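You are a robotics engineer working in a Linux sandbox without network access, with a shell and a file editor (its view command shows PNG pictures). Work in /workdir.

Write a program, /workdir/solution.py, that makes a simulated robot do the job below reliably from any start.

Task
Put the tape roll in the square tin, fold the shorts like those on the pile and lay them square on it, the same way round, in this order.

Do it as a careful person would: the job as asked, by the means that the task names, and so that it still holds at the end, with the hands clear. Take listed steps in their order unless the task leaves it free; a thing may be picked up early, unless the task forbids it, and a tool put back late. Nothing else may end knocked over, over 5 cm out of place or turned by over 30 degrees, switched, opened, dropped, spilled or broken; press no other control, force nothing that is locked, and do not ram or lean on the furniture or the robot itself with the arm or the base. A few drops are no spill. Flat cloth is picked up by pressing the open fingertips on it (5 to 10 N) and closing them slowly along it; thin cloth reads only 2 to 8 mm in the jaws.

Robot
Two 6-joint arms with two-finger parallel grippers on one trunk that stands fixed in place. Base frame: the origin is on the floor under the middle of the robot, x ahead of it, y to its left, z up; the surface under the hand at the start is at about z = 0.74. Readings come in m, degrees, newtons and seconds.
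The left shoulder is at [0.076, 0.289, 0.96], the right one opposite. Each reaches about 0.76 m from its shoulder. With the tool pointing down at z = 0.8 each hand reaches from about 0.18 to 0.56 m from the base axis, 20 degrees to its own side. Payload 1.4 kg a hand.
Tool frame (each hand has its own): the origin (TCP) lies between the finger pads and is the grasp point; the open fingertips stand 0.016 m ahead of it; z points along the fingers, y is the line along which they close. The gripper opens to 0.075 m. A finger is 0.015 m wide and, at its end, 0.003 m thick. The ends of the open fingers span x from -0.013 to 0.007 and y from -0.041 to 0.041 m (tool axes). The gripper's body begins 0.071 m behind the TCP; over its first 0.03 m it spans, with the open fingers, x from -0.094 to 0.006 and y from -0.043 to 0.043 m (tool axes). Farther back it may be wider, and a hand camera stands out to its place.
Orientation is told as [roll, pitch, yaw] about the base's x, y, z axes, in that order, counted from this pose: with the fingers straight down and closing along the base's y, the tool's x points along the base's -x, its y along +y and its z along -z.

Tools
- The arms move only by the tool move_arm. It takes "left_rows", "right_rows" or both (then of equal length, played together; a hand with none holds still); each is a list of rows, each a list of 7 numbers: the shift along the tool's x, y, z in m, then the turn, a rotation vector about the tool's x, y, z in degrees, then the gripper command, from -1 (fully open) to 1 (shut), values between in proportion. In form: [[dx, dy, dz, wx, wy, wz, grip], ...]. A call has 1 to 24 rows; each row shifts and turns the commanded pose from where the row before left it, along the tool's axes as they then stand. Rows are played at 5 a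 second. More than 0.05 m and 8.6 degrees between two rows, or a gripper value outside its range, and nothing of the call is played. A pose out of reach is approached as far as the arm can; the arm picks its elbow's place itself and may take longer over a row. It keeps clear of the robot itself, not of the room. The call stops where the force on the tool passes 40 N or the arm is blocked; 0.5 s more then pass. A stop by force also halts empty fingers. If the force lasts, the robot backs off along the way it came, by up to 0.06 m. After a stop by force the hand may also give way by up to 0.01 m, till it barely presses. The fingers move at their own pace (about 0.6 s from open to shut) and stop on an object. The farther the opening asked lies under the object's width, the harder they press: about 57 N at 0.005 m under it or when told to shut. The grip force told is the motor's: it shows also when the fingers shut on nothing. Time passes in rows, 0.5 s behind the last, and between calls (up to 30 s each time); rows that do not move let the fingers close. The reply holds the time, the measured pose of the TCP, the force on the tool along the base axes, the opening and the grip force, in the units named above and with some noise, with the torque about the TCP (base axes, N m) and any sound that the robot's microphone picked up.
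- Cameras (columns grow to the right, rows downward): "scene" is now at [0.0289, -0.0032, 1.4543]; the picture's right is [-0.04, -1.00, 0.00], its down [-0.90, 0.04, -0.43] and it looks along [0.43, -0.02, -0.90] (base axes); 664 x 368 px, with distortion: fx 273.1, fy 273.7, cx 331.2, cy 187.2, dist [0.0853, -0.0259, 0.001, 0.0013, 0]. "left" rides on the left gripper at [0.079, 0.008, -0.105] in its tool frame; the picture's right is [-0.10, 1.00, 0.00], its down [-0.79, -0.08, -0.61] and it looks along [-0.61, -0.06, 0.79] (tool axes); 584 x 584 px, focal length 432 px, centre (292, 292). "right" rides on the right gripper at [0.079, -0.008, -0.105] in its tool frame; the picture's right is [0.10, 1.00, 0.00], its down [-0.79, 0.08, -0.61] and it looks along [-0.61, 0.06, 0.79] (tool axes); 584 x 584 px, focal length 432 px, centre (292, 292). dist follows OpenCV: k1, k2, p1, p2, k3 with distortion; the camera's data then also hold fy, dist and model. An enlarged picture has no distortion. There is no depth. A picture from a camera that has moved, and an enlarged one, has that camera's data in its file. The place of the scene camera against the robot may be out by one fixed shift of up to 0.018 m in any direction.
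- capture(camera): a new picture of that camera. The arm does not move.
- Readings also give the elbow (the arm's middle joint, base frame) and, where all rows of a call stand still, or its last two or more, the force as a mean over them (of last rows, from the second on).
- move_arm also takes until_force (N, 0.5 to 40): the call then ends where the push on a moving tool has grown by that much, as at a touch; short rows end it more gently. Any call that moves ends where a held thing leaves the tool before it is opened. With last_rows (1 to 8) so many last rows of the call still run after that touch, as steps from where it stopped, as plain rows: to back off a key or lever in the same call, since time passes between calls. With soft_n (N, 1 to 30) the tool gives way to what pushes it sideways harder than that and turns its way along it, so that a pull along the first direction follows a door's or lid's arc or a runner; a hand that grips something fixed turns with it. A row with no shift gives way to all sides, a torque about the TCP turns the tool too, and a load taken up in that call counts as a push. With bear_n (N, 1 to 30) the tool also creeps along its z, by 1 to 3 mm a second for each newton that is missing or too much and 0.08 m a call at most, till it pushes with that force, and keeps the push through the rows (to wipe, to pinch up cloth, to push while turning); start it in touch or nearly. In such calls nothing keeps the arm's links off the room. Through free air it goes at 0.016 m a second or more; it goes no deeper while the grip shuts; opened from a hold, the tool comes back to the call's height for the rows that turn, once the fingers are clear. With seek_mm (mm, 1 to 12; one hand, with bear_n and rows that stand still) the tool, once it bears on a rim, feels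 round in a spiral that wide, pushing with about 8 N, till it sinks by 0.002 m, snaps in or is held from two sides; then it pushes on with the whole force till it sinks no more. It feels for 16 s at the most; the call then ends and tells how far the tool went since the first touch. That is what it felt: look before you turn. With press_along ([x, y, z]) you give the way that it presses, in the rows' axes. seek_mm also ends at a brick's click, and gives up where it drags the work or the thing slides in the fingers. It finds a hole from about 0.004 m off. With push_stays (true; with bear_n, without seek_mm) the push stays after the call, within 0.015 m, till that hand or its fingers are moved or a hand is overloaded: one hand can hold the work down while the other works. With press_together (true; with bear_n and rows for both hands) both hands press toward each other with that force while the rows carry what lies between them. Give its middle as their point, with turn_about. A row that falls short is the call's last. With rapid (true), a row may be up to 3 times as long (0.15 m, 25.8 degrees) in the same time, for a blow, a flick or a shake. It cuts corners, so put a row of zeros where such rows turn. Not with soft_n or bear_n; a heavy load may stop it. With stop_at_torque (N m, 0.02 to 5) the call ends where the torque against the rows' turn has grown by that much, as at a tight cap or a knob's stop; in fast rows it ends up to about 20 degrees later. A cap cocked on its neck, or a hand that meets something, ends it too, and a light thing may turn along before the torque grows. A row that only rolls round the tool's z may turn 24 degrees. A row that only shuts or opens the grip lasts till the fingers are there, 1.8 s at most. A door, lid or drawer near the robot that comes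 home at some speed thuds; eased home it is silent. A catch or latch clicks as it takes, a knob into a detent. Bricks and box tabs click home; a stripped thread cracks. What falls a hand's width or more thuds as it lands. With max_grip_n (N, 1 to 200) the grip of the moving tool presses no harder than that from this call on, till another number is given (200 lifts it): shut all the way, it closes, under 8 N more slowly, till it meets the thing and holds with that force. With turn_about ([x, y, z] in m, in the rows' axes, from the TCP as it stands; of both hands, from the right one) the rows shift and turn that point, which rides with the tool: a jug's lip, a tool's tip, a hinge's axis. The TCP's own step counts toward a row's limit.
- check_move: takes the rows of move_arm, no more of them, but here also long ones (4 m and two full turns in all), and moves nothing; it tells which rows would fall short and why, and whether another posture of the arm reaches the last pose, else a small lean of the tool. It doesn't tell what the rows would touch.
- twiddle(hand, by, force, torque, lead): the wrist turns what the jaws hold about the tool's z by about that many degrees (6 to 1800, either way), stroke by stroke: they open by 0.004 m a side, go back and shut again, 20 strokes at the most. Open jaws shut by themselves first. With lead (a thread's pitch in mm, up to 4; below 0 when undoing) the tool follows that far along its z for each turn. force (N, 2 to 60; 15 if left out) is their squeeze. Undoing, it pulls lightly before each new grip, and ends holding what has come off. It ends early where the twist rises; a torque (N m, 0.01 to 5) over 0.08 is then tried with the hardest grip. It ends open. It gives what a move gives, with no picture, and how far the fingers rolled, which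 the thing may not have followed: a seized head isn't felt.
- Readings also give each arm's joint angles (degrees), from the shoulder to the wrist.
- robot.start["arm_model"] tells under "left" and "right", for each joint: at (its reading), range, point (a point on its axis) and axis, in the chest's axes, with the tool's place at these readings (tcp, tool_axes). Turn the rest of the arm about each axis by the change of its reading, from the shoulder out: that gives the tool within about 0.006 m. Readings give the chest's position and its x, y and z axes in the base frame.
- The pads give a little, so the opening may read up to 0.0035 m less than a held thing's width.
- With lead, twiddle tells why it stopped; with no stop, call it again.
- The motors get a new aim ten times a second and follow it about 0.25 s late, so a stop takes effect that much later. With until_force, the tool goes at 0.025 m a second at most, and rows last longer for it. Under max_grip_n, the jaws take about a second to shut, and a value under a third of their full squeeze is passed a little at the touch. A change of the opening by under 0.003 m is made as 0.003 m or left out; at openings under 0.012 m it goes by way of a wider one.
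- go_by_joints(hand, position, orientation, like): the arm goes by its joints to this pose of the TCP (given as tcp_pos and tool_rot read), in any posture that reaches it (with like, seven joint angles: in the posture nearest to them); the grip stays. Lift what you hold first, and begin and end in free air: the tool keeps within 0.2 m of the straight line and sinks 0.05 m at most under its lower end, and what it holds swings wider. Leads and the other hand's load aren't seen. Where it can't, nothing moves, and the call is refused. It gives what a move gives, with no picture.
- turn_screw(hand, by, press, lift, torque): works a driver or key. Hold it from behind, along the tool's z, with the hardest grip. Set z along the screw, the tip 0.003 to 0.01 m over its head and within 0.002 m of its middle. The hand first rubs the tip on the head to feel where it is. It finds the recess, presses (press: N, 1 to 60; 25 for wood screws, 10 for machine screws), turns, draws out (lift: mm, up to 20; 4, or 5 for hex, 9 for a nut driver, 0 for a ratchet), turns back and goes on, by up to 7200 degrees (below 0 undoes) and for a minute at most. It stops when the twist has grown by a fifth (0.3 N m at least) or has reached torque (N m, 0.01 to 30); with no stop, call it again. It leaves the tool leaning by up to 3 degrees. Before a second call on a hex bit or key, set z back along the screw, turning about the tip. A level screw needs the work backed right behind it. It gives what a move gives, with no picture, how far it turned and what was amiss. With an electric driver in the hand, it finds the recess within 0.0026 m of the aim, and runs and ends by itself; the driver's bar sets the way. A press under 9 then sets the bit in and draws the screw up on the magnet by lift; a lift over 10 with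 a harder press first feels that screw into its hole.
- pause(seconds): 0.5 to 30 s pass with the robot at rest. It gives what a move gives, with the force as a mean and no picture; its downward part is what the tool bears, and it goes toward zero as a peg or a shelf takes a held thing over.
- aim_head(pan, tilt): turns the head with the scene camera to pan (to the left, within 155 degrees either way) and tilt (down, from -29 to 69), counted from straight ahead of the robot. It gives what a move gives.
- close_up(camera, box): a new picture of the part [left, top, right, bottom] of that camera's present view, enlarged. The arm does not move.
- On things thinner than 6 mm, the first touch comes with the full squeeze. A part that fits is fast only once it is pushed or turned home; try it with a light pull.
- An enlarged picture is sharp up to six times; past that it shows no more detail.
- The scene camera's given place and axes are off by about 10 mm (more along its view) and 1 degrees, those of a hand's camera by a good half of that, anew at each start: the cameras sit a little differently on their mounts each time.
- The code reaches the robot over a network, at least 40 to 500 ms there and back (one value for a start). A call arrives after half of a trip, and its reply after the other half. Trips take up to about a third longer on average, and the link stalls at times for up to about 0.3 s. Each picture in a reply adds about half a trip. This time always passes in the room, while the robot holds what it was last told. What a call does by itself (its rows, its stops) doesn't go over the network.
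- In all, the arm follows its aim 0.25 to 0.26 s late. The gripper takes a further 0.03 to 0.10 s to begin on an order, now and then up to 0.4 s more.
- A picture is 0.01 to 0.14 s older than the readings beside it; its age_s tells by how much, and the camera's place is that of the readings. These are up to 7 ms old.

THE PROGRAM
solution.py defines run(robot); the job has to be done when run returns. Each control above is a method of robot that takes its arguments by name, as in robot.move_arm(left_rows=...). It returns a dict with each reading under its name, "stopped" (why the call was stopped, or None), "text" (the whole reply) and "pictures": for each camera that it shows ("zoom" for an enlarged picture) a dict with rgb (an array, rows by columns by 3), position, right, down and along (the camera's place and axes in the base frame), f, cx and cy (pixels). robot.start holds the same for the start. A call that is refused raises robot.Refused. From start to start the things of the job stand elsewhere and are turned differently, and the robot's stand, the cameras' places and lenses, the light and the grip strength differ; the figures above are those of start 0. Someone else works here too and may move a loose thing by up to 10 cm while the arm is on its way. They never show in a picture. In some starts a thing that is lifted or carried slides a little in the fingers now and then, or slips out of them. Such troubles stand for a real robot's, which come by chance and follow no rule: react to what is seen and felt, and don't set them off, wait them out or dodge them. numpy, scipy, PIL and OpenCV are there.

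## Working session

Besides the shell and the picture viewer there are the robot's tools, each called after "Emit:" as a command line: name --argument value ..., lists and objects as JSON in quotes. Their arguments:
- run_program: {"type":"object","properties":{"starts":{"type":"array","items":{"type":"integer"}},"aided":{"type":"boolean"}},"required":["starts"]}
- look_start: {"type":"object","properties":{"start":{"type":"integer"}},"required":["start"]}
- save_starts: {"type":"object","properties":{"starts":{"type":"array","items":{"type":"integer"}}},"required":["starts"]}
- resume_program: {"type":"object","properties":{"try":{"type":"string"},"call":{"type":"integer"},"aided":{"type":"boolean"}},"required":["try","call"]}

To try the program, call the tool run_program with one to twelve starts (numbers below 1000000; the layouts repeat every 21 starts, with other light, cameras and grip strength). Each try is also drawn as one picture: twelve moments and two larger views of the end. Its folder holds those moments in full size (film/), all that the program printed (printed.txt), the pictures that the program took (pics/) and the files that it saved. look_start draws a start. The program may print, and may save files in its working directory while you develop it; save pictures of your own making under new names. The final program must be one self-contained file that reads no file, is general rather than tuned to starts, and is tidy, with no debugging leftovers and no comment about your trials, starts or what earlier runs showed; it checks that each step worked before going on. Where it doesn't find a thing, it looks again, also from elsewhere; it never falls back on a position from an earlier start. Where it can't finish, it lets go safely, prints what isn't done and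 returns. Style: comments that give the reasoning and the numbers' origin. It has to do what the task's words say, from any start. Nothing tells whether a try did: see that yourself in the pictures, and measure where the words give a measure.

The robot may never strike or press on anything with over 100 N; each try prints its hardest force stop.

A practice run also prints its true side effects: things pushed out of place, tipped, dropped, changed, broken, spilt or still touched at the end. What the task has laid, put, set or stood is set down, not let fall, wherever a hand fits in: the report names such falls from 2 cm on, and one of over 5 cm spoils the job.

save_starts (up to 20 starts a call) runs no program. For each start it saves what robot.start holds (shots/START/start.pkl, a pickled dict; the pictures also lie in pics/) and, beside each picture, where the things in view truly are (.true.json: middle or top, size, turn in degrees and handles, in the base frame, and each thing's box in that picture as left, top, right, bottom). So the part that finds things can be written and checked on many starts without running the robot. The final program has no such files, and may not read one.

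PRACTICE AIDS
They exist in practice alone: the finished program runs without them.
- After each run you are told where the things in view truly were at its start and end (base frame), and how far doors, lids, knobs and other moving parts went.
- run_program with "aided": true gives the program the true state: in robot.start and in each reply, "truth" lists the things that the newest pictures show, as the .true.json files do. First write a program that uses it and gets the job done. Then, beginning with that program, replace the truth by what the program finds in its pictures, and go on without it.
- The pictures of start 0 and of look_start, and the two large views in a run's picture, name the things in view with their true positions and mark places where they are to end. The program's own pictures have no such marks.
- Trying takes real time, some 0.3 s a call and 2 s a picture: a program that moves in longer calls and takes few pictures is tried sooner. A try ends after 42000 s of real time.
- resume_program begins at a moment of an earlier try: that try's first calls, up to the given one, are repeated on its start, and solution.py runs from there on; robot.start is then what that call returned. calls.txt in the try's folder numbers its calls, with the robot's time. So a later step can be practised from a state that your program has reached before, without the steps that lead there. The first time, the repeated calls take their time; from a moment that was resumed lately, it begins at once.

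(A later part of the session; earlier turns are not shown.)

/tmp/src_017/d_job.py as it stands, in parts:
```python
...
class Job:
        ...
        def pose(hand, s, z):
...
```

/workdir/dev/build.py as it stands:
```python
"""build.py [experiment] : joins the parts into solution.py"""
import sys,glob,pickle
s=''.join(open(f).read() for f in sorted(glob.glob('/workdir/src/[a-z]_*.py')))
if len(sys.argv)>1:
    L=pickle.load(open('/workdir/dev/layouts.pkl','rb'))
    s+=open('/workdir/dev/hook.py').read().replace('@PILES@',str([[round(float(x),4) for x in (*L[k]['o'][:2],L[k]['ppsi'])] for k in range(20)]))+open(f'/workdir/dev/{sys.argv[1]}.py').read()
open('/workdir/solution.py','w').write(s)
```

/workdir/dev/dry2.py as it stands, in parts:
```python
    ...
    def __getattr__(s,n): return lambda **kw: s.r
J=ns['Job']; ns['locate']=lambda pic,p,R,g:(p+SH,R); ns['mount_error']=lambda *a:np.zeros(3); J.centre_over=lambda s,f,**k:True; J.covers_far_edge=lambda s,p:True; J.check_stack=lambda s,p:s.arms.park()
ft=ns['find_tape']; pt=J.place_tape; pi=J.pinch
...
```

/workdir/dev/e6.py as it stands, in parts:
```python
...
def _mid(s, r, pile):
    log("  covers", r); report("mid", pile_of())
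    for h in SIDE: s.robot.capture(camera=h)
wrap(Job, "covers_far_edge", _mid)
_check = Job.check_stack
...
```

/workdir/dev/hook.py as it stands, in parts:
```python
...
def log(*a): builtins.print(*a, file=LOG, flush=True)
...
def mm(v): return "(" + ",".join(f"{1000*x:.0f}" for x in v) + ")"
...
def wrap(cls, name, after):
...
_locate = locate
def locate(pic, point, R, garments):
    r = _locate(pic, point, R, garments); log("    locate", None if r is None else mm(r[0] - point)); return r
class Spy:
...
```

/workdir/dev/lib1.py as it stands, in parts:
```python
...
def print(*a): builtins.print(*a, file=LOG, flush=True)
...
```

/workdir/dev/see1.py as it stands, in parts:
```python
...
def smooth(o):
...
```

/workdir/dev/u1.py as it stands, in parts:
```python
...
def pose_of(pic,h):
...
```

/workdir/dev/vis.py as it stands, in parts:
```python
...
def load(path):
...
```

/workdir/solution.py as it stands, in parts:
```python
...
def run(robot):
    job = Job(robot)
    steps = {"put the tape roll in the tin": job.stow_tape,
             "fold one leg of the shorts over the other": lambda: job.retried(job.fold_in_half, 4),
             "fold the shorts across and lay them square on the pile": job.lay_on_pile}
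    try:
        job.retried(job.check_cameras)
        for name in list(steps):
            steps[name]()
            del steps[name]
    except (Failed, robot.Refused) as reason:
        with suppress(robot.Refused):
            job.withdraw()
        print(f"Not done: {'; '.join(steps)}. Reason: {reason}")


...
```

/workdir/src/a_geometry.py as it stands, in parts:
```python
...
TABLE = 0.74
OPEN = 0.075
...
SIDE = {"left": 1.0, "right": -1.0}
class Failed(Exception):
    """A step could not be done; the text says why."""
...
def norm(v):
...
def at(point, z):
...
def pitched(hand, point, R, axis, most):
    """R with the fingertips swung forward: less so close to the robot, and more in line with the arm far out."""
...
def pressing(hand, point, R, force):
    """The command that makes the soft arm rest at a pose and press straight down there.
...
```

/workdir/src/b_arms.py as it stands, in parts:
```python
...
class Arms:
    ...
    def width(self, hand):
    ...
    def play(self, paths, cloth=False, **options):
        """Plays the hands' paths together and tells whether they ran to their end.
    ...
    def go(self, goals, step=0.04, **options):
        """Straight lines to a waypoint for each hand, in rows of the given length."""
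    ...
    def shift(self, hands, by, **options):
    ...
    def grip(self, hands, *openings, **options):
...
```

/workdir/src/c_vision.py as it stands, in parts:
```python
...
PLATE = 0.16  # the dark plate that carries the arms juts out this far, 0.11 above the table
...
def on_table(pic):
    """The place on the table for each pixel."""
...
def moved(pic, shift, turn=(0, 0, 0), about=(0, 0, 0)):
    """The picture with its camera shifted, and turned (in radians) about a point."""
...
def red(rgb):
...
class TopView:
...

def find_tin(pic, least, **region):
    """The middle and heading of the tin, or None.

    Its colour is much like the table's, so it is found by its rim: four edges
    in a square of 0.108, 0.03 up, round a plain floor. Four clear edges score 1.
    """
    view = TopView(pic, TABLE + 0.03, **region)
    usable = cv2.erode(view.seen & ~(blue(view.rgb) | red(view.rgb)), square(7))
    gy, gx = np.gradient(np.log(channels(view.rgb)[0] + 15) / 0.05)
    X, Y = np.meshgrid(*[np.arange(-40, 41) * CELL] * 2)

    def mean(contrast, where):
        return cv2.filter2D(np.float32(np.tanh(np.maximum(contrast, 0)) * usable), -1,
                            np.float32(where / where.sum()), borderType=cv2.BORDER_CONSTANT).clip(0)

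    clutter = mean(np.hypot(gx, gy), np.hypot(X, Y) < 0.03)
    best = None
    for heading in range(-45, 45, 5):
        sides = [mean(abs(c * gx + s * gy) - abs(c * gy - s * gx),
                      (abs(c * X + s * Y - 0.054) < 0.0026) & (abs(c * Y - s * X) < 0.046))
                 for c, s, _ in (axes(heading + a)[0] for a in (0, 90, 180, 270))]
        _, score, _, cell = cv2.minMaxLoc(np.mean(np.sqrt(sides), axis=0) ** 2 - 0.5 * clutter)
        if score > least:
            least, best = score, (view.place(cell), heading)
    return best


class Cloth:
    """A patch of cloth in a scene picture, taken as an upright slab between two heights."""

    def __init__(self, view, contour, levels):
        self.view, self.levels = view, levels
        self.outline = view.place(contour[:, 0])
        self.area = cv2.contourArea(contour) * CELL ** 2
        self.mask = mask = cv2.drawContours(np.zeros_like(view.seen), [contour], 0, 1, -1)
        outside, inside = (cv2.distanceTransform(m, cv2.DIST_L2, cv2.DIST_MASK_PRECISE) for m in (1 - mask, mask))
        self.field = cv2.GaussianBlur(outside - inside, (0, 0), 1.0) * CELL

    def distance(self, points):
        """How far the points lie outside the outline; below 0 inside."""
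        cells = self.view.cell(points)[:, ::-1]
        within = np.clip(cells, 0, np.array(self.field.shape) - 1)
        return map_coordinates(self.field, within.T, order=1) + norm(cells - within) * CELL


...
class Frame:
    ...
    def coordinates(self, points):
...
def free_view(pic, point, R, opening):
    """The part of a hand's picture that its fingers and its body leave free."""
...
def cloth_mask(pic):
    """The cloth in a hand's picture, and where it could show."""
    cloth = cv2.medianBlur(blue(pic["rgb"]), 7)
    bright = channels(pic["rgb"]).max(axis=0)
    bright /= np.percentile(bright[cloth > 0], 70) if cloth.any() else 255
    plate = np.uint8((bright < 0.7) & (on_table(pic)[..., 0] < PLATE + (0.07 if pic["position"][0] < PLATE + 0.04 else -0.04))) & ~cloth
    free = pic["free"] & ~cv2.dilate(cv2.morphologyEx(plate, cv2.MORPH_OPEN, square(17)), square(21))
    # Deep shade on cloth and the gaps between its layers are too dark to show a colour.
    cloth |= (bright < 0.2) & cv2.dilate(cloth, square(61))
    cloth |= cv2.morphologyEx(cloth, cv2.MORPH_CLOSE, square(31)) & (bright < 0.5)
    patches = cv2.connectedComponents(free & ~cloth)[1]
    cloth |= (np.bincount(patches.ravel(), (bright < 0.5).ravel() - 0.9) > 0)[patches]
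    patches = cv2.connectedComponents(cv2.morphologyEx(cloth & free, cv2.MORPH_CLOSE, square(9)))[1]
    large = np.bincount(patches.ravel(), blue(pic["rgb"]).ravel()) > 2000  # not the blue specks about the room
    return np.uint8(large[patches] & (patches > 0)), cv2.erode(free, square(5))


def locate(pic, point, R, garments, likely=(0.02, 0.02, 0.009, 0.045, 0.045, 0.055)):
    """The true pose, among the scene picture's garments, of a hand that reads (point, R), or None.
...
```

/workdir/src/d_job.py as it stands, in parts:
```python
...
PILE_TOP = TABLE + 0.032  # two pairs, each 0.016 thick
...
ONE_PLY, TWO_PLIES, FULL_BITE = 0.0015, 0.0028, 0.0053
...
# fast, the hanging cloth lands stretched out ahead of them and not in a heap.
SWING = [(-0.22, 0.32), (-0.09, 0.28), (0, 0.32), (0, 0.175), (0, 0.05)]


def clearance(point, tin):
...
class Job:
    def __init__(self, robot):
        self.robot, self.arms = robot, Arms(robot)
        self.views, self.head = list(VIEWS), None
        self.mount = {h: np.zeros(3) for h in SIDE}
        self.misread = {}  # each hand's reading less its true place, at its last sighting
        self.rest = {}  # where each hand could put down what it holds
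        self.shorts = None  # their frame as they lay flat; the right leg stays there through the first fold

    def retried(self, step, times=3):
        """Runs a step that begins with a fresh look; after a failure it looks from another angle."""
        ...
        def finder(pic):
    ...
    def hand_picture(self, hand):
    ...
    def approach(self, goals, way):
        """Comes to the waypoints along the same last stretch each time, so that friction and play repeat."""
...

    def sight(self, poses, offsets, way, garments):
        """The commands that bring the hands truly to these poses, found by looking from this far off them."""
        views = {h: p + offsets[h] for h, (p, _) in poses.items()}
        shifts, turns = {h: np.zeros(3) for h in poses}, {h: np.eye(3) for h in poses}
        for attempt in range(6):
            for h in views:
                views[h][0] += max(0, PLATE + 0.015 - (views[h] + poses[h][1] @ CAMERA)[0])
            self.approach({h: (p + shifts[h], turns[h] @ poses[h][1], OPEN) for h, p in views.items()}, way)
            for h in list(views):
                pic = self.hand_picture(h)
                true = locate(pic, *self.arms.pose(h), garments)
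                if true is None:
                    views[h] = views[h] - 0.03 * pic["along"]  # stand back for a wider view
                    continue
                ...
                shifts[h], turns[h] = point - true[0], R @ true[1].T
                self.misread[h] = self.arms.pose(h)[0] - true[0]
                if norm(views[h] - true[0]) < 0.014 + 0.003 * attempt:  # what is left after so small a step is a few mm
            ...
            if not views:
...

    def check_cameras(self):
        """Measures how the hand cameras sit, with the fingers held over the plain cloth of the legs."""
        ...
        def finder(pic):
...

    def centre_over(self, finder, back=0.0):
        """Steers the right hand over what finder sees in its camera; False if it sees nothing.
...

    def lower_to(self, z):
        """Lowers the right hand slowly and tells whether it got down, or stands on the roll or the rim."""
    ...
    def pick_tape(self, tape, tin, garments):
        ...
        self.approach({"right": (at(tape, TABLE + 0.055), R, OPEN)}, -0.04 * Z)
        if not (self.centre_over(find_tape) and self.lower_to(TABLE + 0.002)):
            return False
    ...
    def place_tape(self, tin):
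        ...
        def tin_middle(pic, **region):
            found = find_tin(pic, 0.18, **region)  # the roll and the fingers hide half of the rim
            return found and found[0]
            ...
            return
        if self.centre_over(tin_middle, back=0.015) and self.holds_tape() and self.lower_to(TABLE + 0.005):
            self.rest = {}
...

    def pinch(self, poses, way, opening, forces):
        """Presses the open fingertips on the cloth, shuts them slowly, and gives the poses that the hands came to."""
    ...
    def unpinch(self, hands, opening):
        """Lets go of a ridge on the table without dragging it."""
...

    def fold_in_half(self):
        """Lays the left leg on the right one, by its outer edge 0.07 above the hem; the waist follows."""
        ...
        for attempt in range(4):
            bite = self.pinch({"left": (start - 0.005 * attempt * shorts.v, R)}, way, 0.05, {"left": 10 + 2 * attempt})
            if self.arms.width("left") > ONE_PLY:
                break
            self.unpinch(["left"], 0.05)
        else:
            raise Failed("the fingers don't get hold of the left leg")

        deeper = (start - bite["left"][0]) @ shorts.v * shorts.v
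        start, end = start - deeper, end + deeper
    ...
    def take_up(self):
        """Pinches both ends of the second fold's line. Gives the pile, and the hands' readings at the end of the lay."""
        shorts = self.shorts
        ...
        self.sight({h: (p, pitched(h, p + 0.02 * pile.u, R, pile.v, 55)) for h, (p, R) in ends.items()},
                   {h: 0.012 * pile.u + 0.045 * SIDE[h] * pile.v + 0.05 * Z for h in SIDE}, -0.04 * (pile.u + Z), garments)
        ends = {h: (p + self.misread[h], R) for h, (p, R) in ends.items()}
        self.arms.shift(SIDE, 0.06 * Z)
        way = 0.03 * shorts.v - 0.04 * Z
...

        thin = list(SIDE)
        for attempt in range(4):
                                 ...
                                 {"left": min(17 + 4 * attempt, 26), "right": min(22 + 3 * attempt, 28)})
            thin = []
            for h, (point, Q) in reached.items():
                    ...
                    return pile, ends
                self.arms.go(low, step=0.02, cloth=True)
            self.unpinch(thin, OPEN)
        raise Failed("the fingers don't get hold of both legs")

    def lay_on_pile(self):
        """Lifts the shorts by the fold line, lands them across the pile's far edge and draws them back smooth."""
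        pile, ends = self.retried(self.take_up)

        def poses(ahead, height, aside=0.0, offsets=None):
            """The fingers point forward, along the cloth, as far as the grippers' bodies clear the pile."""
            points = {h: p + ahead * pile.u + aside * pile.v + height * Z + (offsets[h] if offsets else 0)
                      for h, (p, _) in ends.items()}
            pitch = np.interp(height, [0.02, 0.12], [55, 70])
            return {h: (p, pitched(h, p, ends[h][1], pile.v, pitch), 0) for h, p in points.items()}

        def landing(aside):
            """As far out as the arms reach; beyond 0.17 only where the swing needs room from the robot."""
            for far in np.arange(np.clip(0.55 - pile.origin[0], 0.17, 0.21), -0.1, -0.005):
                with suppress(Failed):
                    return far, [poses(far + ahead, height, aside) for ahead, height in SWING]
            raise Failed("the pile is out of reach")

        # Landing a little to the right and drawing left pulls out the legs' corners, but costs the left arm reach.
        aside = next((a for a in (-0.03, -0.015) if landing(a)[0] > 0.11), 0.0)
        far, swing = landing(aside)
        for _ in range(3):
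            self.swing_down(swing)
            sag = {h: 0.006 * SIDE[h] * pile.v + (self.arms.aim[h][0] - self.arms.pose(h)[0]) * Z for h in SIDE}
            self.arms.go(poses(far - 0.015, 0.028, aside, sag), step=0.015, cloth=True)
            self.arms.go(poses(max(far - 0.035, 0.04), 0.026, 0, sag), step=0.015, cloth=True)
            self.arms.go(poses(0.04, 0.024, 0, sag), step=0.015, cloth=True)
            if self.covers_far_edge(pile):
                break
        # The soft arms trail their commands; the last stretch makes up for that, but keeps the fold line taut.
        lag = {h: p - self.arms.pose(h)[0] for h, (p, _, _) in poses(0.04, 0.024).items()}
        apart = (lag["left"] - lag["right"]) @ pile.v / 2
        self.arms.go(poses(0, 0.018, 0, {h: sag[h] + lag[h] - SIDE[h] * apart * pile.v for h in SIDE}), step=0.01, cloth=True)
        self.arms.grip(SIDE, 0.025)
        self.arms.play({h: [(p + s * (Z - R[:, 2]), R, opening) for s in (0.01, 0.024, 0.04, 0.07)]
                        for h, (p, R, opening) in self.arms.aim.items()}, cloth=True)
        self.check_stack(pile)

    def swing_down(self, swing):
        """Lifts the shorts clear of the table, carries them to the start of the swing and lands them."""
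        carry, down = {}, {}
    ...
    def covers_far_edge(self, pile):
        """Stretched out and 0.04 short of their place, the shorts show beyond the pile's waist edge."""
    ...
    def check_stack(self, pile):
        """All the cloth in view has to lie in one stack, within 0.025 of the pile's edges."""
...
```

```bash
cd /workdir && python dev/piles.py 022 -1 4 0.0013; ls runs/022_start130 runs/022_start130/film; cat dev/u1.py dev/loc.py
```

```text
runs/022_start130:
calls.txt
film
film.png
log.txt
pics
printed.txt
solution.py

runs/022_start130/film:
00_0s.png
01_12s.png
02_23s.png
03_40s.png
04_49s.png
05_66s.png
06_81s.png
07_88s.png
08_106s.png
09_130s.png
10_139s.png
11_154s.png
import sys; sys.path.insert(0,'/workdir/dev')
import glob
exec(''.join(open(f).read() for f in sorted(glob.glob('/workdir/src/[a-z]_*.py'))))
from vis import load
import json
CAM={'left':([0.079,0.008,-0.105],[-0.10,1,0],[-0.79,-0.08,-0.61],[-0.61,-0.06,0.79]),'right':([0.079,-0.008,-0.105],[0.10,1,0],[-0.79,0.08,-0.61],[-0.61,0.06,0.79])}
def pose_of(pic,h):
    p,r,d,a=map(np.array,CAM[h]); A=np.column_stack([r,d,a]); U,_,Vt=np.linalg.svd(A); A=U@Vt
    R=np.column_stack([pic['right'],pic['down'],pic['along']])@A.T
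    return pic['position']-R@p+tip(R),R
"""loc.py dir:pic ... : replays locate and draws the scene outlines into the hand pictures"""
exec(open('/workdir/dev/u1.py').read())
import os
def case(d,n):
    f=glob.glob(f'{d}/pics/{int(n):03d}_*.png')[0]; h=f.split('_')[-1][:-4]; pic=load(f); p,R=pose_of(pic,h)
    m=[l for l in open(d+'/log.txt') if 'mount' in l][0]; m=np.array(eval(eval(m.split('mount')[1])[h[0]]))/1000
    pic=moved(pic,R@m); pic['free']=free_view(pic,p,R,OPEN)
    sc=load([s for s in sorted(glob.glob(d+'/pics/*scene.png')) if s<f][-1])
    low=max(cloths(sc,*FLAT),key=lambda c:c.area)
    g=(low if low.area>0.2 else max(cloths(sc,*HALVED),key=lambda c:c.area),min(cloths(sc,*PILED),key=lambda c:c.area))
    f=shorts_frame(max(cloths(load(sorted(glob.glob(d+'/pics/*scene.png'))[1]),*FLAT),key=lambda c:c.area))
    return pic,p,R,(with_hems(g[0],f),g[1])
src=open('src/c_vision.py').read(); exec(re.sub(r'    return \(wrist \+.*','    return np.r_[wrist+shift+Q@(point-wrist)-point,turn],(round(fitting,2),*np.int32(unsure*1000+.5)),rim,abs(distance(fit.x, rim)) < 1.5',src[src.index('def locate'):]).replace('def locate','def locate2'))
def draw(arg):
    d,n=arg.split(':'); pic,p,R,g=case('runs/'+d.replace('s','_start'),n); r=locate2(pic,p,R,g); im=np.uint8(255*(pic['rgb']/255)**0.7); txt=arg+' None'
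    if r is not None:
        e,fit,rim,ok=r; txt=' '.join(map(str,(arg,(e*[1000,1000,1000,57,57,57]).round().astype(int),'tx',round(e[3:]@R[:,0]*57,1),*fit,len(rim)))); cam=moved(pic,e[:3],e[3:],p)
        for c in g:
            for z in c.levels:
                o=c.outline+z*Z; o=o[(o-cam['position'])@cam['along']>0.03]
                for q in project(cam,o): cv2.circle(im,tuple(np.int32(np.clip(q,-9,999))),1,(255,255,0))
        for q,k in zip(rim,ok): cv2.circle(im,tuple(map(int,q)),2,(0,255,0) if k else (255,0,0),-1)
    cv2.putText(im,arg,(3,20),0,0.7,(255,0,0),2); return txt,cv2.resize(im,(370,370),interpolation=cv2.INTER_AREA)
if __name__=='__main__':
    from multiprocessing import Pool
    args=[]
    for a in sys.argv[1:]:
        args+=[a] if ':' in a else [f"{a}:{int(f.split('/')[-1][:3])}" for f in sorted(glob.glob('runs/'+a.replace('s','_start')+'/pics/*_[lr]*.png'))[4:]]
    out=Pool(4).map(draw,args); print('\n'.join(t for t,_ in out)); ims=[i for _,i in out][:16]
    while len(ims)%4: ims.append(ims[0]*0)
    cv2.imwrite('m0.png',np.vstack([np.hstack(ims[i:i+4]) for i in range(0,len(ims),4)])[...,::-1])
```

View /workdir/m0.png

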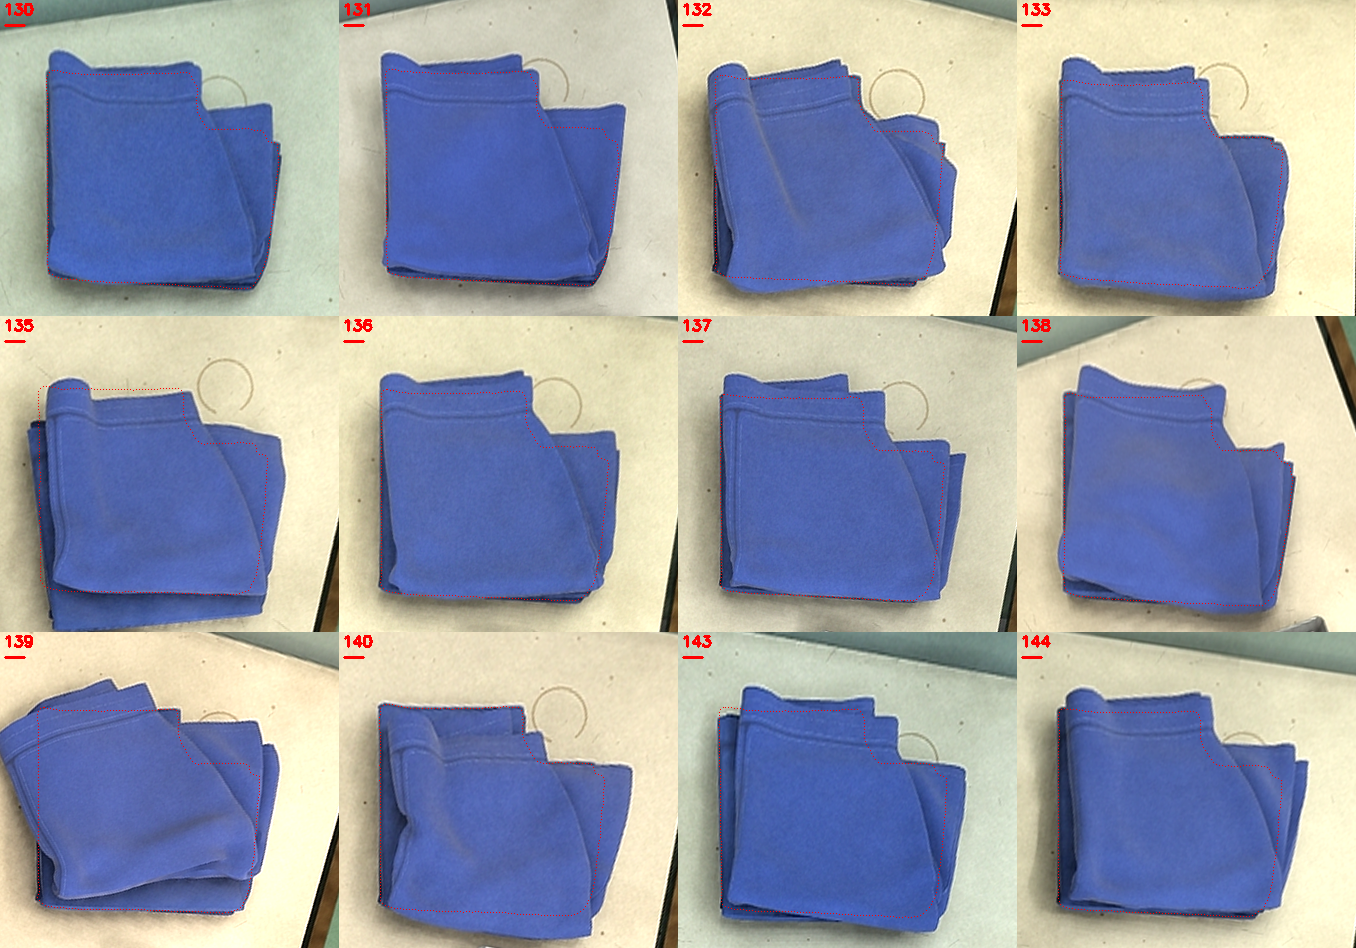

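View /workdir/start0/pics/000_scene.png

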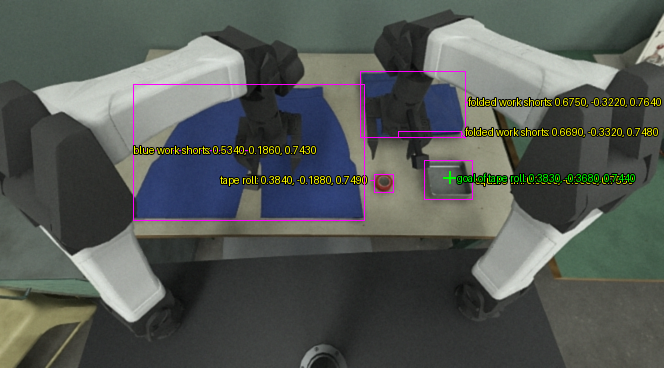

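```bash
cd /workdir && cat runs/022_start132/printed.txt | head -40; head -30 runs/022_start132/calls.txt | cut -c1-150; ls runs | awk -F_ '{print $1}' | uniq -c | tail -8
```

```text
1 1.1 s pause
2 4.5 s move_arm
3 5.7 s aim_head
4 5.9 s capture
5 9.6 s move_arm
6 10.9 s move_arm
7 11.1 s capture
8 11.5 s capture
9 14.9 s move_arm
10 15.1 s capture
11 19.0 s move_arm
12 20.3 s move_arm
13 20.5 s capture
14 21.6 s move_arm
15 21.8 s capture
16 22.8 s move_arm
17 24.9 s move_arm
18 26.8 s move_arm
19 28.3 s move_arm
20 29.2 s move_arm
21 31.4 s move_arm
22 31.6 s capture
23 32.8 s move_arm
24 33.0 s capture
25 34.2 s move_arm
26 34.4 s capture
27 35.6 s move_arm
28 35.8 s capture
29 37.2 s move_arm
30 37.4 s capture
      1 015
      2 016
      2 017
      8 018
      8 019
      1 020
     12 021
     12 022
```

```bash
cd /workdir && cat > dev/tin1.py <<'EOF'
"""tin finder on pictures with the roll in hand"""
exec(open('/workdir/dev/u1.py').read())
src=open('src/c_vision.py').read(); exec(src[src.index('def find_tin'):src.index('class Cloth')].replace('return best','return best,least').replace('def find_tin','def ft'))
def one(d):
    out=[]
    for f in sorted(glob.glob(d+'/pics/*_right.png'))[1:]:
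        pic=load(f); r=red(pic['rgb'])
        if r[200:400,200:400].mean()<0.3: continue
        p,R=pose_of(pic,'right')
        m=[l for l in open(d+'/log.txt') if 'mount' in l]
        if m: pic=moved(pic,R@np.array(eval(eval(m[0].split('mount')[1])['r']))/1000)
        pic['free']=free_view(pic,p,R,0.048)
        b,s=ft(pic,0.0,low=p-0.18,high=p+0.18)
        out.append(f"{f[-13:-10]} z{1000*(p[2]-TABLE):.0f} s{s:.2f} {np.int32(b[0][:2]*1000)} h{b[1]} e{np.int32((b[0]-at(p,0))@R*1000)[:2]}")
    return d[5:]+' | '.join(out) if out else None
from multiprocessing import Pool
for r in Pool(4).map(one,sorted(glob.glob('runs/02[0-9]_start*')+glob.glob('runs/01[89]_start*'))):
    if r: print(re.sub(' +',' ',r))
EOF
python dev/tin1.py
```

```text
021_start106026 z53 s0.42 [ 358 -308] h-5 e[-14 -2] | 029 z57 s0.38 [ 359 -309] h0 e[1 4]
021_start121026 z55 s0.24 [ 283 -401] h-5 e[ 3 -4] | 029 z54 s0.24 [ 284 -401] h0 e[0 0]
022_start143024 z54 s0.21 [ 262 -323] h-20 e[-8 -5] | 026 z54 s0.28 [ 268 -336] h-5 e[-14 -3]
```

```bash
cd /workdir && python - <<'EOF'
s=open('dev/tin1.py').read()
s=s.replace("if r[200:400,200:400].mean()<0.3: continue\n        p,R=pose_of(pic,'right')","p,R=pose_of(pic,'right')\n        if r.sum()<8500: continue")
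open('dev/tin1.py','w').write(s)
EOF
python dev/tin1.py
```

```text
019_start97045 z62 s0.14 [270 -73] h20 e[-15 32]
021_start105027 z54 s0.33 [ 379 -364] h-5 e[ 0 -2]
021_start106026 z53 s0.42 [ 358 -308] h-5 e[-14 -2] | 029 z57 s0.38 [ 359 -309] h0 e[1 4]
021_start107016 z61 s0.04 [ 462 -177] h-5 e[ 56 -102] | 018 z50 s0.06 [ 365 -111] h-15 e[-2 -1] | 026 z56 s0.18 [ 259 -304] h-15 e[16 -5] | 039 z60 s0.05 [ 463 -175] h0 e[ 49 -100] | 041 z50 s0.06 [ 364 -115] h-15 e[-3 2] | 049 z55 s0.18 [ 263 -304] h-10 e[12 -8] | 064 z50 s0.07 [ 451 -123] h5 e[-61 57] | 072 z55 s0.23 [ 264 -306] h-20 e[ -8 -12] | 075 z55 s0.24 [ 264 -304] h-15 e[1 1]
021_start108027 z54 s0.18 [ 297 -383] h-5 e[9 0] | 051 z55 s0.22 [ 299 -383] h-5 e[9 0] | 053 z52 s0.30 [ 299 -381] h-5 e[3 2]
021_start110026 z53 s0.34 [ 298 -282] h-5 e[ 5 -6] | 029 z54 s0.39 [ 296 -283] h-5 e[1 1]
021_start113039 z60 s0.26 [ 492 -239] h15 e[ 8 -4] | 042 z60 s0.30 [ 493 -240] h15 e[ 1 -1]
021_start114027 z51 s0.27 [ 245 -322] h-5 e[ 12 -18] | 029 z51 s0.34 [ 247 -325] h-5 e[ 0 -2]
021_start117029 z60 s0.35 [ 471 -322] h0 e[-11 1] | 031 z60 s0.26 [ 471 -323] h0 e[0 0]
021_start118027 z54 s0.22 [ 369 -366] h10 e[ -6 -36] | 029 z58 s0.35 [ 370 -371] h0 e[ 1 -4] | 031 z57 s0.33 [ 376 -378] h15 e[ 4 -6] | 034 z58 s0.34 [ 374 -384] h10 e[ 7 -3]
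021_start120027 z52 s0.20 [ 267 -396] h-10 e[-17 -10] | 029 z54 s0.34 [ 274 -403] h-10 e[-9 3] | 031 z54 s0.37 [ 275 -403] h-15 e[0 0]
021_start121026 z55 s0.24 [ 283 -401] h-5 e[ 3 -4] | 029 z54 s0.24 [ 284 -401] h0 e[0 0]
021_start124027 z55 s0.30 [ 458 -254] h10 e[ -9 -20] | 029 z60 s0.25 [ 459 -256] h10 e[ 1 -1] | 031 z61 s0.30 [ 459 -257] h15 e[-6 8] | 033 z61 s0.27 [ 460 -253] h15 e[-6 5]
022_start130024 z53 s0.26 [ 363 -287] h-5 e[ 4 -1] | 027 z53 s0.27 [ 359 -300] h0 e[-8 -2]
022_start131026 z52 s0.23 [ 306 -275] h10 e[4 1] | 029 z53 s0.35 [ 299 -279] h-10 e[-4 -1] | 031 z53 s0.34 [ 298 -282] h-10 e[-12 0]
022_start132026 z57 s0.32 [ 434 -389] h0 e[-3 -4] | 029 z49 s0.26 [ 427 -389] h0 e[-9 -2] | 031 z52 s0.25 [ 423 -383] h5 e[-7 3] | 033 z50 s0.15 [ 422 -379] h5 e[-10 6] | 035 z77 s0.27 [ 422 -378] h5 e[-26 6] | 038 z82 s0.22 [ 435 -379] h0 e[-27 7] | 062 z56 s0.34 [ 433 -389] h0 e[-3 -7] | 065 z49 s0.27 [ 425 -391] h5 e[-8 -3] | 067 z51 s0.22 [ 422 -384] h5 e[-7 3] | 069 z51 s0.17 [ 422 -380] h5 e[-10 6] | 071 z75 s0.27 [ 423 -377] h5 e[-26 9] | 074 z82 s0.23 [ 432 -380] h5 e[-25 3] | 098 z57 s0.31 [ 432 -390] h0 e[-4 -8] | 100 z50 s0.26 [ 425 -390] h0 e[-8 -3]
022_start133026 z61 s0.21 [ 497 -238] h15 e[ 9 -18] | 029 z53 s0.38 [ 495 -245] h20 e[-10 -4] | 031 z54 s0.35 [ 497 -247] h20 e[-13 -2]
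022_start135027 z53 s0.36 [ 251 -323] h-5 e[ -8 -14] | 029 z53 s0.24 [ 246 -335] h0 e[-7 -6] | 031 z53 s0.15 [ 242 -342] h15 e[-5 -2] | 033 z75 s0.20 [ 246 -339] h0 e[-29 -1] | 036 z76 s0.29 [ 247 -327] h-5 e[-24 10] | 038 z77 s0.28 [ 249 -324] h-5 e[-16 1]
022_start136029 z55 s0.36 [ 363 -288] h0 e[-8 3] | 031 z55 s0.33 [ 365 -295] h5 e[-12 -7] | 033 z55 s0.33 [ 360 -291] h0 e[-15 5]
022_start137026 z56 s0.37 [ 381 -252] h-5 e[ -8 -19] | 029 z56 s0.37 [ 380 -255] h-5 e[-15 -1]
022_start138025 z58 s0.31 [ 471 -323] h0 e[-3 -7] | 027 z48 s0.33 [ 471 -319] h0 e[-13 3]
022_start139029 z54 s0.27 [ 369 -363] h5 e[ 8 -17] | 032 z55 s0.44 [ 370 -375] h5 e[-4 -8] | 034 z57 s0.40 [ 370 -375] h5 e[-11 1]
022_start140026 z55 s0.22 [ 395 -320] h-5 e[ 0 -16] | 029 z57 s0.34 [ 396 -327] h-5 e[-9 -4] | 031 z57 s0.35 [ 397 -329] h-5 e[-12 -1]
022_start143024 z54 s0.21 [ 262 -323] h-20 e[-8 -5] | 026 z54 s0.28 [ 268 -336] h-5 e[-14 -3]
022_start144027 z54 s0.28 [ 328 -357] h-5 e[ 5 -14] | 029 z55 s0.40 [ 329 -361] h-5 e[-11 -2]
```

```bash
cd /workdir && mkdir -p old && cp -r src old/src_022b && python - <<'EOF'
import re
p='src/d_job.py'; s=open(p).read()
def sub(a,b,n=1):
    global s
    assert s.count(a)==n,(s.count(a),a)
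    s=s.replace(a,b)
def between(a,b,new):
    global s
    i=s.index(a); j=s.index(b,i); s=s[:i]+new+s[j:]

# tin
between('    def centre_over','    def lower_to','''    def centre_over(self, finder, within):
        """Steers the right hand over what finder sees in its camera; False if it sees nothing."""
        for _ in range(6):
            point = self.arms.pose("right")[0]
            pic = self.hand_picture("right")
            place = finder(pic, low=point - 0.18, high=point + 0.18)
            error = -0.03 * pic["along"] if place is None else at(place - point, 0)  # stand back for a wider view
            if point[2] > TABLE + 0.09 and place is None or not self.arms.shift(["right"], error, step=0.02):
                break
            if norm(error) < within:
                return True
        return False

''')
sub('if not (self.centre_over(find_tape) and self.lower_to(TABLE + 0.002)):','if not (self.centre_over(find_tape, 0.006) and self.lower_to(TABLE + 0.002)):  # the fingers clear it by 0.012')
sub('found = find_tin(pic, 0.18, **region)','found = find_tin(pic, 0.13, **region)')
sub('if self.centre_over(tin_middle, back=0.015) and','if self.centre_over(tin_middle, 0.012) and')

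# sight
sub("self.misread = {}  # each hand's reading less its true place, at its last sighting","self.misread = {}  # the shift and turn from each hand's reading to its true pose, at its last sighting")
sub('def sight(self, poses, offsets, way, garments):','def sight(self, poses, offsets, way, garments, opening=OPEN):')
sub('turns[h] @ poses[h][1], OPEN) for h, p in views.items()}, way)','turns[h] @ poses[h][1], opening) for h, p in views.items()}, way)')
sub('''                pic = self.hand_picture(h)
                true = locate(pic, *self.arms.pose(h), garments)''','''                pic, read = self.hand_picture(h), self.arms.pose(h)
                true = locate(pic, *read, garments)''')
sub('self.misread[h] = self.arms.pose(h)[0] - true[0]','self.misread[h] = true[0] - read[0], Rotation.from_matrix(true[1] @ read[1].T).as_rotvec()')
sub('    def check_cameras(self):','''    def resight(self, hand, pile):
        """The true place of a hand that holds the shorts over the pile, whose near edge shows behind them."""
        pic, (point, R), (shift, turn) = self.hand_picture(hand), self.arms.pose(hand), self.misread[hand]
        pic, point, R = moved(pic, shift, turn, point), point + shift, Rotation.from_rotvec(turn).as_matrix() @ R
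        pic["free"] &= (on_table(pic) - point) @ pile.u < 0.05
        true = locate(pic, point, R, [pile.cloth], likely=(0.015, 0.012, 0.004, 0.02, 0.02, 0.03))
        return point if true is None else true[0]

    def check_cameras(self):''')

# pinch
between('    def pinch(self','    def fold_in_half','''    def touch_down(self, poses, way, opening):
        self.approach({h: (p + 0.04 * Z, R, opening) for h, (p, R) in poses.items()}, way)
        self.arms.play({h: [(p + z * Z, R, opening) for z in (0.03, 0.02, 0.013, 0.006, 0)] for h, (p, R) in poses.items()})

    def pinch(self, poses, opening, forces):
        """Presses the fingertips on the cloth, shuts them slowly, and gives the poses that the hands came to.

        After a failed try they open under the press, which smooths its ridge out again.
        """
        spread = [(0.2, None), (0.45, None), *((0.6, t * opening) for t in (0.2, 0.4, 0.6, 0.8, 1)), (0.8, opening), (1, opening)]
        self.arms.play({h: [(*pressing(h, p, R, t * forces[h]), max(w or 0, self.arms.aim[h][2])) for t, w in spread]
                        for h, (p, R) in poses.items()}, cloth=True)
        self.arms.grip(poses, *np.linspace(opening, 0.013, 8)[1:], 0.006, 0, cloth=True)
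        self.rest.update({h: (p + 0.03 * Z, R) for h, (p, R) in poses.items()})
        reached = {h: self.arms.pose(h) for h in poses}
        self.arms.play({h: [(*pose, 0)] for h, pose in reached.items()}, cloth=True)  # ends the press
        return reached

''')
sub('''        spread = [(0.2, None), (0.45, None), *((0.6, t * opening) for t in (0.2, 0.4, 0.6, 0.8, 1)), (0.8, opening), (1, opening)]
        self.arms.play({h: [(*pressing(h, p, R, t * forces[h]), max(w or 0, self.arms.aim[h][2])) for t, w in spread]
                        for h, (p, R) in poses.items()}, cloth=True)
''','''        stages = (0.2, 0), (0.4, 0), (0.5, 0.2), (0.5, 0.4), (0.5, 0.6), (0.5, 0.8), (0.5, 1), (0.75, 1), (1, 1)
        self.arms.play({h: [(*pressing(h, p, R, press * forces[h]), max(spread * opening, self.arms.aim[h][2]))
                            for press, spread in stages] for h, (p, R) in poses.items()}, cloth=True)
''')
sub('''            bite = self.pinch({"left": (start - 0.005 * attempt * shorts.v, R)}, way, 0.05, {"left": 10 + 2 * attempt})
            if self.arms.width("left") > ONE_PLY:
                break
            self.unpinch(["left"], 0.05)
''','''            hold = {"left": (start - 0.005 * attempt * shorts.v, R)}
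            self.touch_down(hold, way, 0.05)
            bite = self.pinch(hold, 0.05, {"left": 10 + 2 * attempt})["left"]
            if self.arms.width("left") > ONE_PLY:
                break
            self.arms.play({"left": [(bite[0] + z * Z, bite[1], w) for z, w in ((0.012, 0), (0.012, 0.05), (0.06, 0.05))]}, cloth=True)
''')
sub('deeper = (start - bite["left"][0]) @','deeper = (start - bite[0]) @')
sub("Gives the pile, and the hands' readings at the end of the lay.","Gives the pile, and the hands' true poses at the end of the lay.")
sub('''for h in SIDE}, -0.04 * (pile.u + Z), garments)
        ends = {h: (p + self.misread[h], R) for h, (p, R) in ends.items()}
        self.arms.shift(SIDE, 0.06 * Z)''','''for h in SIDE}, -0.04 * (pile.u + Z), garments, 0)
        misread = dict(self.misread)
        self.arms.shift(SIDE, 0.06 * Z)''')
between('        thin = list(SIDE)','            thin = []','''        self.misread = misread

        self.touch_down(holds, way, OPEN)
        thin = list(SIDE)
        for attempt in range(4):
            # To take the lower ply along needs a harder press than one ply, most of all at the open side.
            reached = self.pinch({h: holds[h] for h in thin}, OPEN,
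                                 {"left": min(22 + 4 * attempt, 29), "right": min(26 + 3 * attempt, 30)})
''')
sub('''                self.arms.go(low, step=0.02, cloth=True)
            self.unpinch(thin, OPEN)
''','''                self.arms.go(low, step=0.02, cloth=True)
''')
between('    def lay_on_pile','    def swing_down','''    def lay_on_pile(self):
        """Lifts the shorts by the fold line, lands them across the pile's far edge and draws them back smooth."""
        pile, ends = self.retried(self.take_up)
        offsets = {h: -self.misread[h][0] for h in SIDE}  # from each hand's true place to its command

        def poses(ahead, height, aside=0.0):
            """The fingers point forward, along the cloth, as far as the grippers' bodies clear the pile."""
            points = {h: p + ahead * pile.u + aside * pile.v + height * Z + offsets[h] for h, (p, _) in ends.items()}
            pitch = np.interp(height, [0.02, 0.12], [55, 70])
            return {h: (p, pitched(h, p, ends[h][1], pile.v, pitch), 0) for h, p in points.items()}

        def landing(aside):
            """As far out as the arms reach, up to 0.155: a longer drag would take the pile along."""
            for far in np.arange(0.155, -0.1, -0.005):
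                room = max(0, SWING_ROOM - SWING[0][0] - pile.origin[0] - far)
                with suppress(Failed):
                    return far, [poses(far + ahead + room * (height - 0.05) / 0.27, height, aside) for ahead, height in SWING]
            raise Failed("the pile is out of reach")

        # Landing a little to the right and drawing left pulls out the legs' corners, but costs the left arm reach.
        aside = next((a for a in (-0.03, -0.015) if landing(a)[0] > 0.11), 0.0)
        far, swing = landing(aside)
        for _ in range(3):
            self.swing_down(swing)
            for h in SIDE:  # the arms sag, and draw the fold line taut
                offsets[h] = -self.misread[h][0] + (self.arms.aim[h][0] - self.arms.pose(h)[0]) * Z + 0.006 * SIDE[h] * pile.v
            self.arms.go(poses(far - 0.015, 0.038, aside), step=0.015, cloth=True)
            self.arms.go(poses(max(far - 0.035, 0.04), 0.036), step=0.015, cloth=True)
            self.arms.go(poses(0.04, 0.026), step=0.015, cloth=True)
            if self.covers_far_edge(pile):
                break
        # The soft arms trail their commands; the last stretches make up for that, but keep the fold line taut.
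        for (ahead, height), onward in ((0.04, 0.026), (0.018, 0.022)), ((0.018, 0.022), (0, 0.018)):
            lag = {h: p + ahead * pile.u + height * Z - self.resight(h, pile) for h, (p, _) in ends.items()}
            apart = (lag["left"] - lag["right"]) @ pile.v / 2
            for h in SIDE:
                offsets[h] += lag[h] - SIDE[h] * apart * pile.v
            self.arms.go(poses(*onward), step=0.01, cloth=True)
        self.arms.grip(SIDE, 0.025)
        self.arms.play({h: [(p + s * (Z - R[:, 2]), R, opening) for s in (0.01, 0.024, 0.04, 0.07)]
                        for h, (p, R, opening) in self.arms.aim.items()}, cloth=True)
        self.check_stack(pile)

''')
sub('''SWING = [(-0.22, 0.32), (-0.09, 0.28), (0, 0.32), (0, 0.175), (0, 0.05)]
''','''SWING = [(-0.22, 0.32), (-0.09, 0.28), (0, 0.32), (0, 0.175), (0, 0.05)]
SWING_ROOM = 0.33  # nearer the robot than this, the wrists can't point the fingers forward
''')
open(p,'w').write(s)

p='src/c_vision.py'; s=open(p).read()
sub('''    plate = np.uint8((bright < 0.7) & (on_table(pic)[..., 0] < PLATE + (0.07 if pic["position"][0] < PLATE + 0.04 else -0.04))) & ~cloth
''','''    hidden = PLATE + (0.07 if pic["position"][0] < PLATE + 0.04 else -0.04)  # from behind its edge, the plate hides more
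    plate = np.uint8((bright < 0.7) & (on_table(pic)[..., 0] < hidden)) & ~cloth
''')
open(p,'w').write(s)

p='dev/hook.py'; s=open(p).read()
sub('''def locate(pic, point, R, garments):
    r = _locate(pic, point, R, garments); log("    locate", None if r is None else mm(r[0] - point)); return r''','''def locate(pic, point, R, garments, **k):
    r = _locate(pic, point, R, garments, **k); log("    re" if k else "    locate", None if r is None else mm(r[0] - point)); return r''')
open(p,'w').write(s)
p='dev/e6.py'; s=open(p).read()
sub('''    for h in SIDE: s.robot.capture(camera=h)
''','')
s+='''wrap(Job, "resight", lambda s, r, h, pile: log("at", h[0], mm([*pile.coordinates(at(r, 0)), r[2] - PILE_TOP])))
'''
open(p,'w').write(s)
EOF
grep -n "misread\|self.rest" src/d_job.py; python dev/build.py && sed -i 's/lambda pic,p,R,g:(p+SH,R)/lambda pic,p,R,g,**k:(p+SH*(not k),R)/; s/J.centre_over=lambda s,f,\*\*k:True/J.centre_over=lambda s,f,w:True/' dev/dry2.py && time python dev/dry2.py "0,0,0"
```

```text
31:        self.misread = {}  # the shift and turn from each hand's reading to its true pose, at its last sighting
32:        self.rest = {}  # where each hand could put down what it holds
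47:        holding = {h: pose for h, pose in self.rest.items() if self.arms.aim[h][2] == 0 and self.arms.width(h) > ONE_PLY}
113:                self.misread[h] = true[0] - read[0], Rotation.from_matrix(true[1] @ read[1].T).as_rotvec()
122:        pic, (point, R), (shift, turn) = self.hand_picture(hand), self.arms.pose(hand), self.misread[hand]
198:        self.rest = {"right": self.arms.aim["right"][:2]}
221:            self.rest = {}
238:        self.rest.update({h: (p + 0.03 * Z, R) for h, (p, R) in poses.items()})
305:        misread = dict(self.misread)
310:        self.misread = misread
337:        offsets = {h: -self.misread[h][0] for h in SIDE}  # from each hand's true place to its command
359:                offsets[h] = -self.misread[h][0] + (self.arms.aim[h][0] - self.arms.pose(h)[0]) * Z + 0.006 * SIDE[h] * pile.v
392:        self.rest = {h: waypoint[:2] for h, waypoint in swing[-1].items()}
0 t 107 calls 52 0  
1 t 108 calls 52 0  
2 t 109 calls 52 0  
3 t 109 calls 52 0  
4 t 107 calls 52 0  
5 t 106 calls 51 0  
6 t 106 calls 52 0  
7 t 106 calls 52 0  
8 t 106 calls 52 0  
9 t 109 calls 52 0  
10 t 108 calls 52 0  
11 t 107 calls 52 0  
12 t 104 calls 52 0  
13 t 109 calls 52 0  
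14 t 107 calls 52 0  
Not done: fold the shorts across and lay them square on the pile. Reason: the pile is out of reach
15 t 96 calls 47 0  
16 t 108 calls 52 0  
17 t 109 calls 52 0  
18 t 106 calls 52 0  
19 t 106 calls 52 0  
real	1m41.511s
user	1m35.703s
sys	0m7.432s
```

```bash
cd /workdir && sed 's/print(f"Not done/import traceback; traceback.print_exc(); print(f"Not done/; s/^        far, swing = landing(aside)/        far, swing = landing(aside); print("far", round(far,3), aside, pile.origin.round(3), round(pile.heading))/' -i solution.py && python dev/dry2.py "0,0,0" 2>&1 | grep -v "^ *\^" | cut -c1-170
```

```text
Traceback (most recent call last):
  File "solution.py", line 1018, in run
    steps[name]()
    ~~~~~~~~~~~^^
  File "solution.py", line 954, in lay_on_pile
    aside = next((a for a in (-0.03, -0.015) if landing(a)[0] > 0.11), 0.0)
  File "solution.py", line 954, in <genexpr>
    aside = next((a for a in (-0.03, -0.015) if landing(a)[0] > 0.11), 0.0)
                                                ~~~~~~~^^^
  File "solution.py", line 951, in landing
    raise Failed("the pile is out of reach")
Failed: the pile is out of reach
far 0.115 -0.015 [ 0.509 -0.17   0.   ] 2
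0 t 107 calls 52 0  
far 0.155 -0.03 [ 0.499 -0.062  0.   ] 0
1 t 108 calls 52 0  
far 0.155 -0.03 [ 0.411 -0.114  0.   ] 0
2 t 109 calls 52 0  
far 0.155 -0.03 [ 0.433 -0.165  0.   ] 2
3 t 109 calls 52 0  
far 0.15 -0.03 [ 0.551 -0.045  0.   ] -11
4 t 107 calls 52 0  
far 0.155 -0.03 [ 0.5   -0.038  0.   ] -14
5 t 106 calls 51 0  
far 0.115 0.0 [ 0.507 -0.217  0.   ] 15
6 t 106 calls 52 0  
far 0.155 -0.03 [ 0.559 -0.011  0.   ] 10
7 t 106 calls 52 0  
far 0.155 -0.03 [0.584 0.019 0.   ] 13
8 t 106 calls 52 0  
far 0.155 -0.03 [ 0.362 -0.222  0.   ] 11
9 t 109 calls 52 0  
far 0.155 -0.03 [ 0.47  -0.099  0.   ] 6
10 t 108 calls 52 0  
far 0.155 -0.03 [ 0.479 -0.057  0.   ] 12
11 t 107 calls 52 0  
far 0.065 0.0 [ 0.656 -0.048  0.   ] -15
12 t 104 calls 52 0  
far 0.155 -0.03 [ 0.437 -0.178  0.   ] 19
13 t 109 calls 52 0  
far 0.155 -0.03 [ 0.491 -0.135  0.   ] 11
14 t 107 calls 52 0  
Not done: fold the shorts across and lay them square on the pile. Reason: the pile is out of reach
15 t 96 calls 47 0  
far 0.155 -0.03 [ 0.405 -0.16   0.   ] -2
16 t 108 calls 52 0  
far 0.155 -0.03 [ 0.419 -0.139  0.   ] 2
17 t 109 calls 52 0  
far 0.115 -0.015 [ 0.508 -0.183  0.   ] 7
18 t 106 calls 52 0  
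far 0.13 -0.03 [0.618 0.033 0.   ] 3
19 t 106 calls 52 0  
```

```bash
cd /workdir && python - <<'EOF'
import pickle
L=pickle.load(open('dev/layouts.pkl','rb'))
print(L[15], L[12])
EOF
grep -l "^pile 15" runs/*/log.txt; for d in $(grep -l "^pile 15" runs/0[12]*/log.txt | tail -2); do echo $d; grep -E "landed|mid|end|PLAY|covers" $d | cut -c1-200; done
```

```text
{'o': array([ 0.42233682, -0.25350809,  0.        ]), 'ppsi': np.float64(4.537130881941529), 'hem': array([0.2935, 0.173 , 0.    ]), 'psi': np.float64(-13.339848940850294), 'tape': [0.337, -0.26, 0.749], 'tin': {'name': 'square tin', 'centre': [0.278, -0.398, 0.755], 'size': [0.11, 0.11, 0.03], 'yaw': -103.0, 'tilt': 0, 'foot_top_z': [0.74, 0.77], 'box': [427, 226, 470, 266]}} {'o': array([ 0.64987485, -0.04879254,  0.        ]), 'ppsi': np.float64(-15.103217138513443), 'hem': array([0.306, 0.226, 0.   ]), 'psi': np.float64(4.788466550313587), 'tape': [0.346, -0.155, 0.749], 'tin': {'name': 'square tin', 'centre': [0.469, -0.322, 0.755], 'size': [0.11, 0.11, 0.03], 'yaw': -85.0, 'tilt': 0, 'foot_top_z': [0.74, 0.77], 'box': [454, 191, 496, 229]}}
runs/014_start15/log.txt
runs/021_start120/log.txt
runs/014_start15/log.txt
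end HL(13.6,-25.3,3.3) HR(20.1,-28.2,3.4) WR(24.9,-16.4,3.6) WL(23.7,-16.0,5.4) N(22.6,1.7,5.5) top 0.816 0.3
runs/021_start120/log.txt
landed 0.135 HL(22.3,-26.1,0.6) HR(25.8,-27.7,0.1) WR(34.3,-17.1,0.2) WL(33.3,-16.7,1.3) N(33.4,0.0,2.8) top 0.829 0.25 w (56,53)
mid HL(19.9,-28.5,3.1) HR(22.0,-29.1,3.5) WR(30.1,-18.2,1.9) WL(28.3,-17.8,4.6) N(28.9,-1.2,6.8) top 0.819 0.3 w (56,53)
end HL(16.6,-29.6,3.3) HR(18.7,-30.2,3.7) WR(27.2,-19.5,3.6) WL(25.0,-19.1,5.0) N(25.8,-1.9,6.6) top 0.816 0.32 w (749,746)
```

```bash
cd /workdir && cat > dev/ed.py <<'EOF'
class Ed:
    def __init__(s,p): s.p=p; s.s=open(p).read()
    def sub(s,a,b,n=1):
        assert s.s.count(a)==n,(s.s.count(a),a)
        s.s=s.s.replace(a,b); open(s.p,'w').write(s.s)
    def between(s,a,b,new):
        i=s.s.index(a); j=s.s.index(b,i); s.s=s.s[:i]+new+s.s[j:]; open(s.p,'w').write(s.s)
EOF
python - <<'EOF'
exec(open('dev/ed.py').read())
e=Ed('src/d_job.py')
e.between('''            """As far out as the arms reach, up to''','''            raise Failed("the pile is out''','''            """As far out as the arms reach, up to 0.155: a longer drag would take the pile along.

            The top of the swing lies farther out where the wrists need the room, 0.55 from the robot.
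            """
            for top in np.arange(np.clip(0.55 - pile.origin[0], 0.17, 0.21), -0.1, -0.005):
                far = min(top, 0.155)
                with suppress(Failed):
                    return far, [poses(ahead + np.interp(up, [0.05, 0.28], [far, top]), up, aside) for ahead, up in SWING]
''')
e.sub('''SWING_ROOM = 0.33  # nearer the robot than this, the wrists can't point the fingers forward
''','')
EOF
python dev/build.py && python dev/dry2.py "0,0,0" 15 9 12 && python dev/build.py e6
```

```text
15 t 109 calls 52 0  
9 t 109 calls 52 0  
12 t 104 calls 52 0  
```

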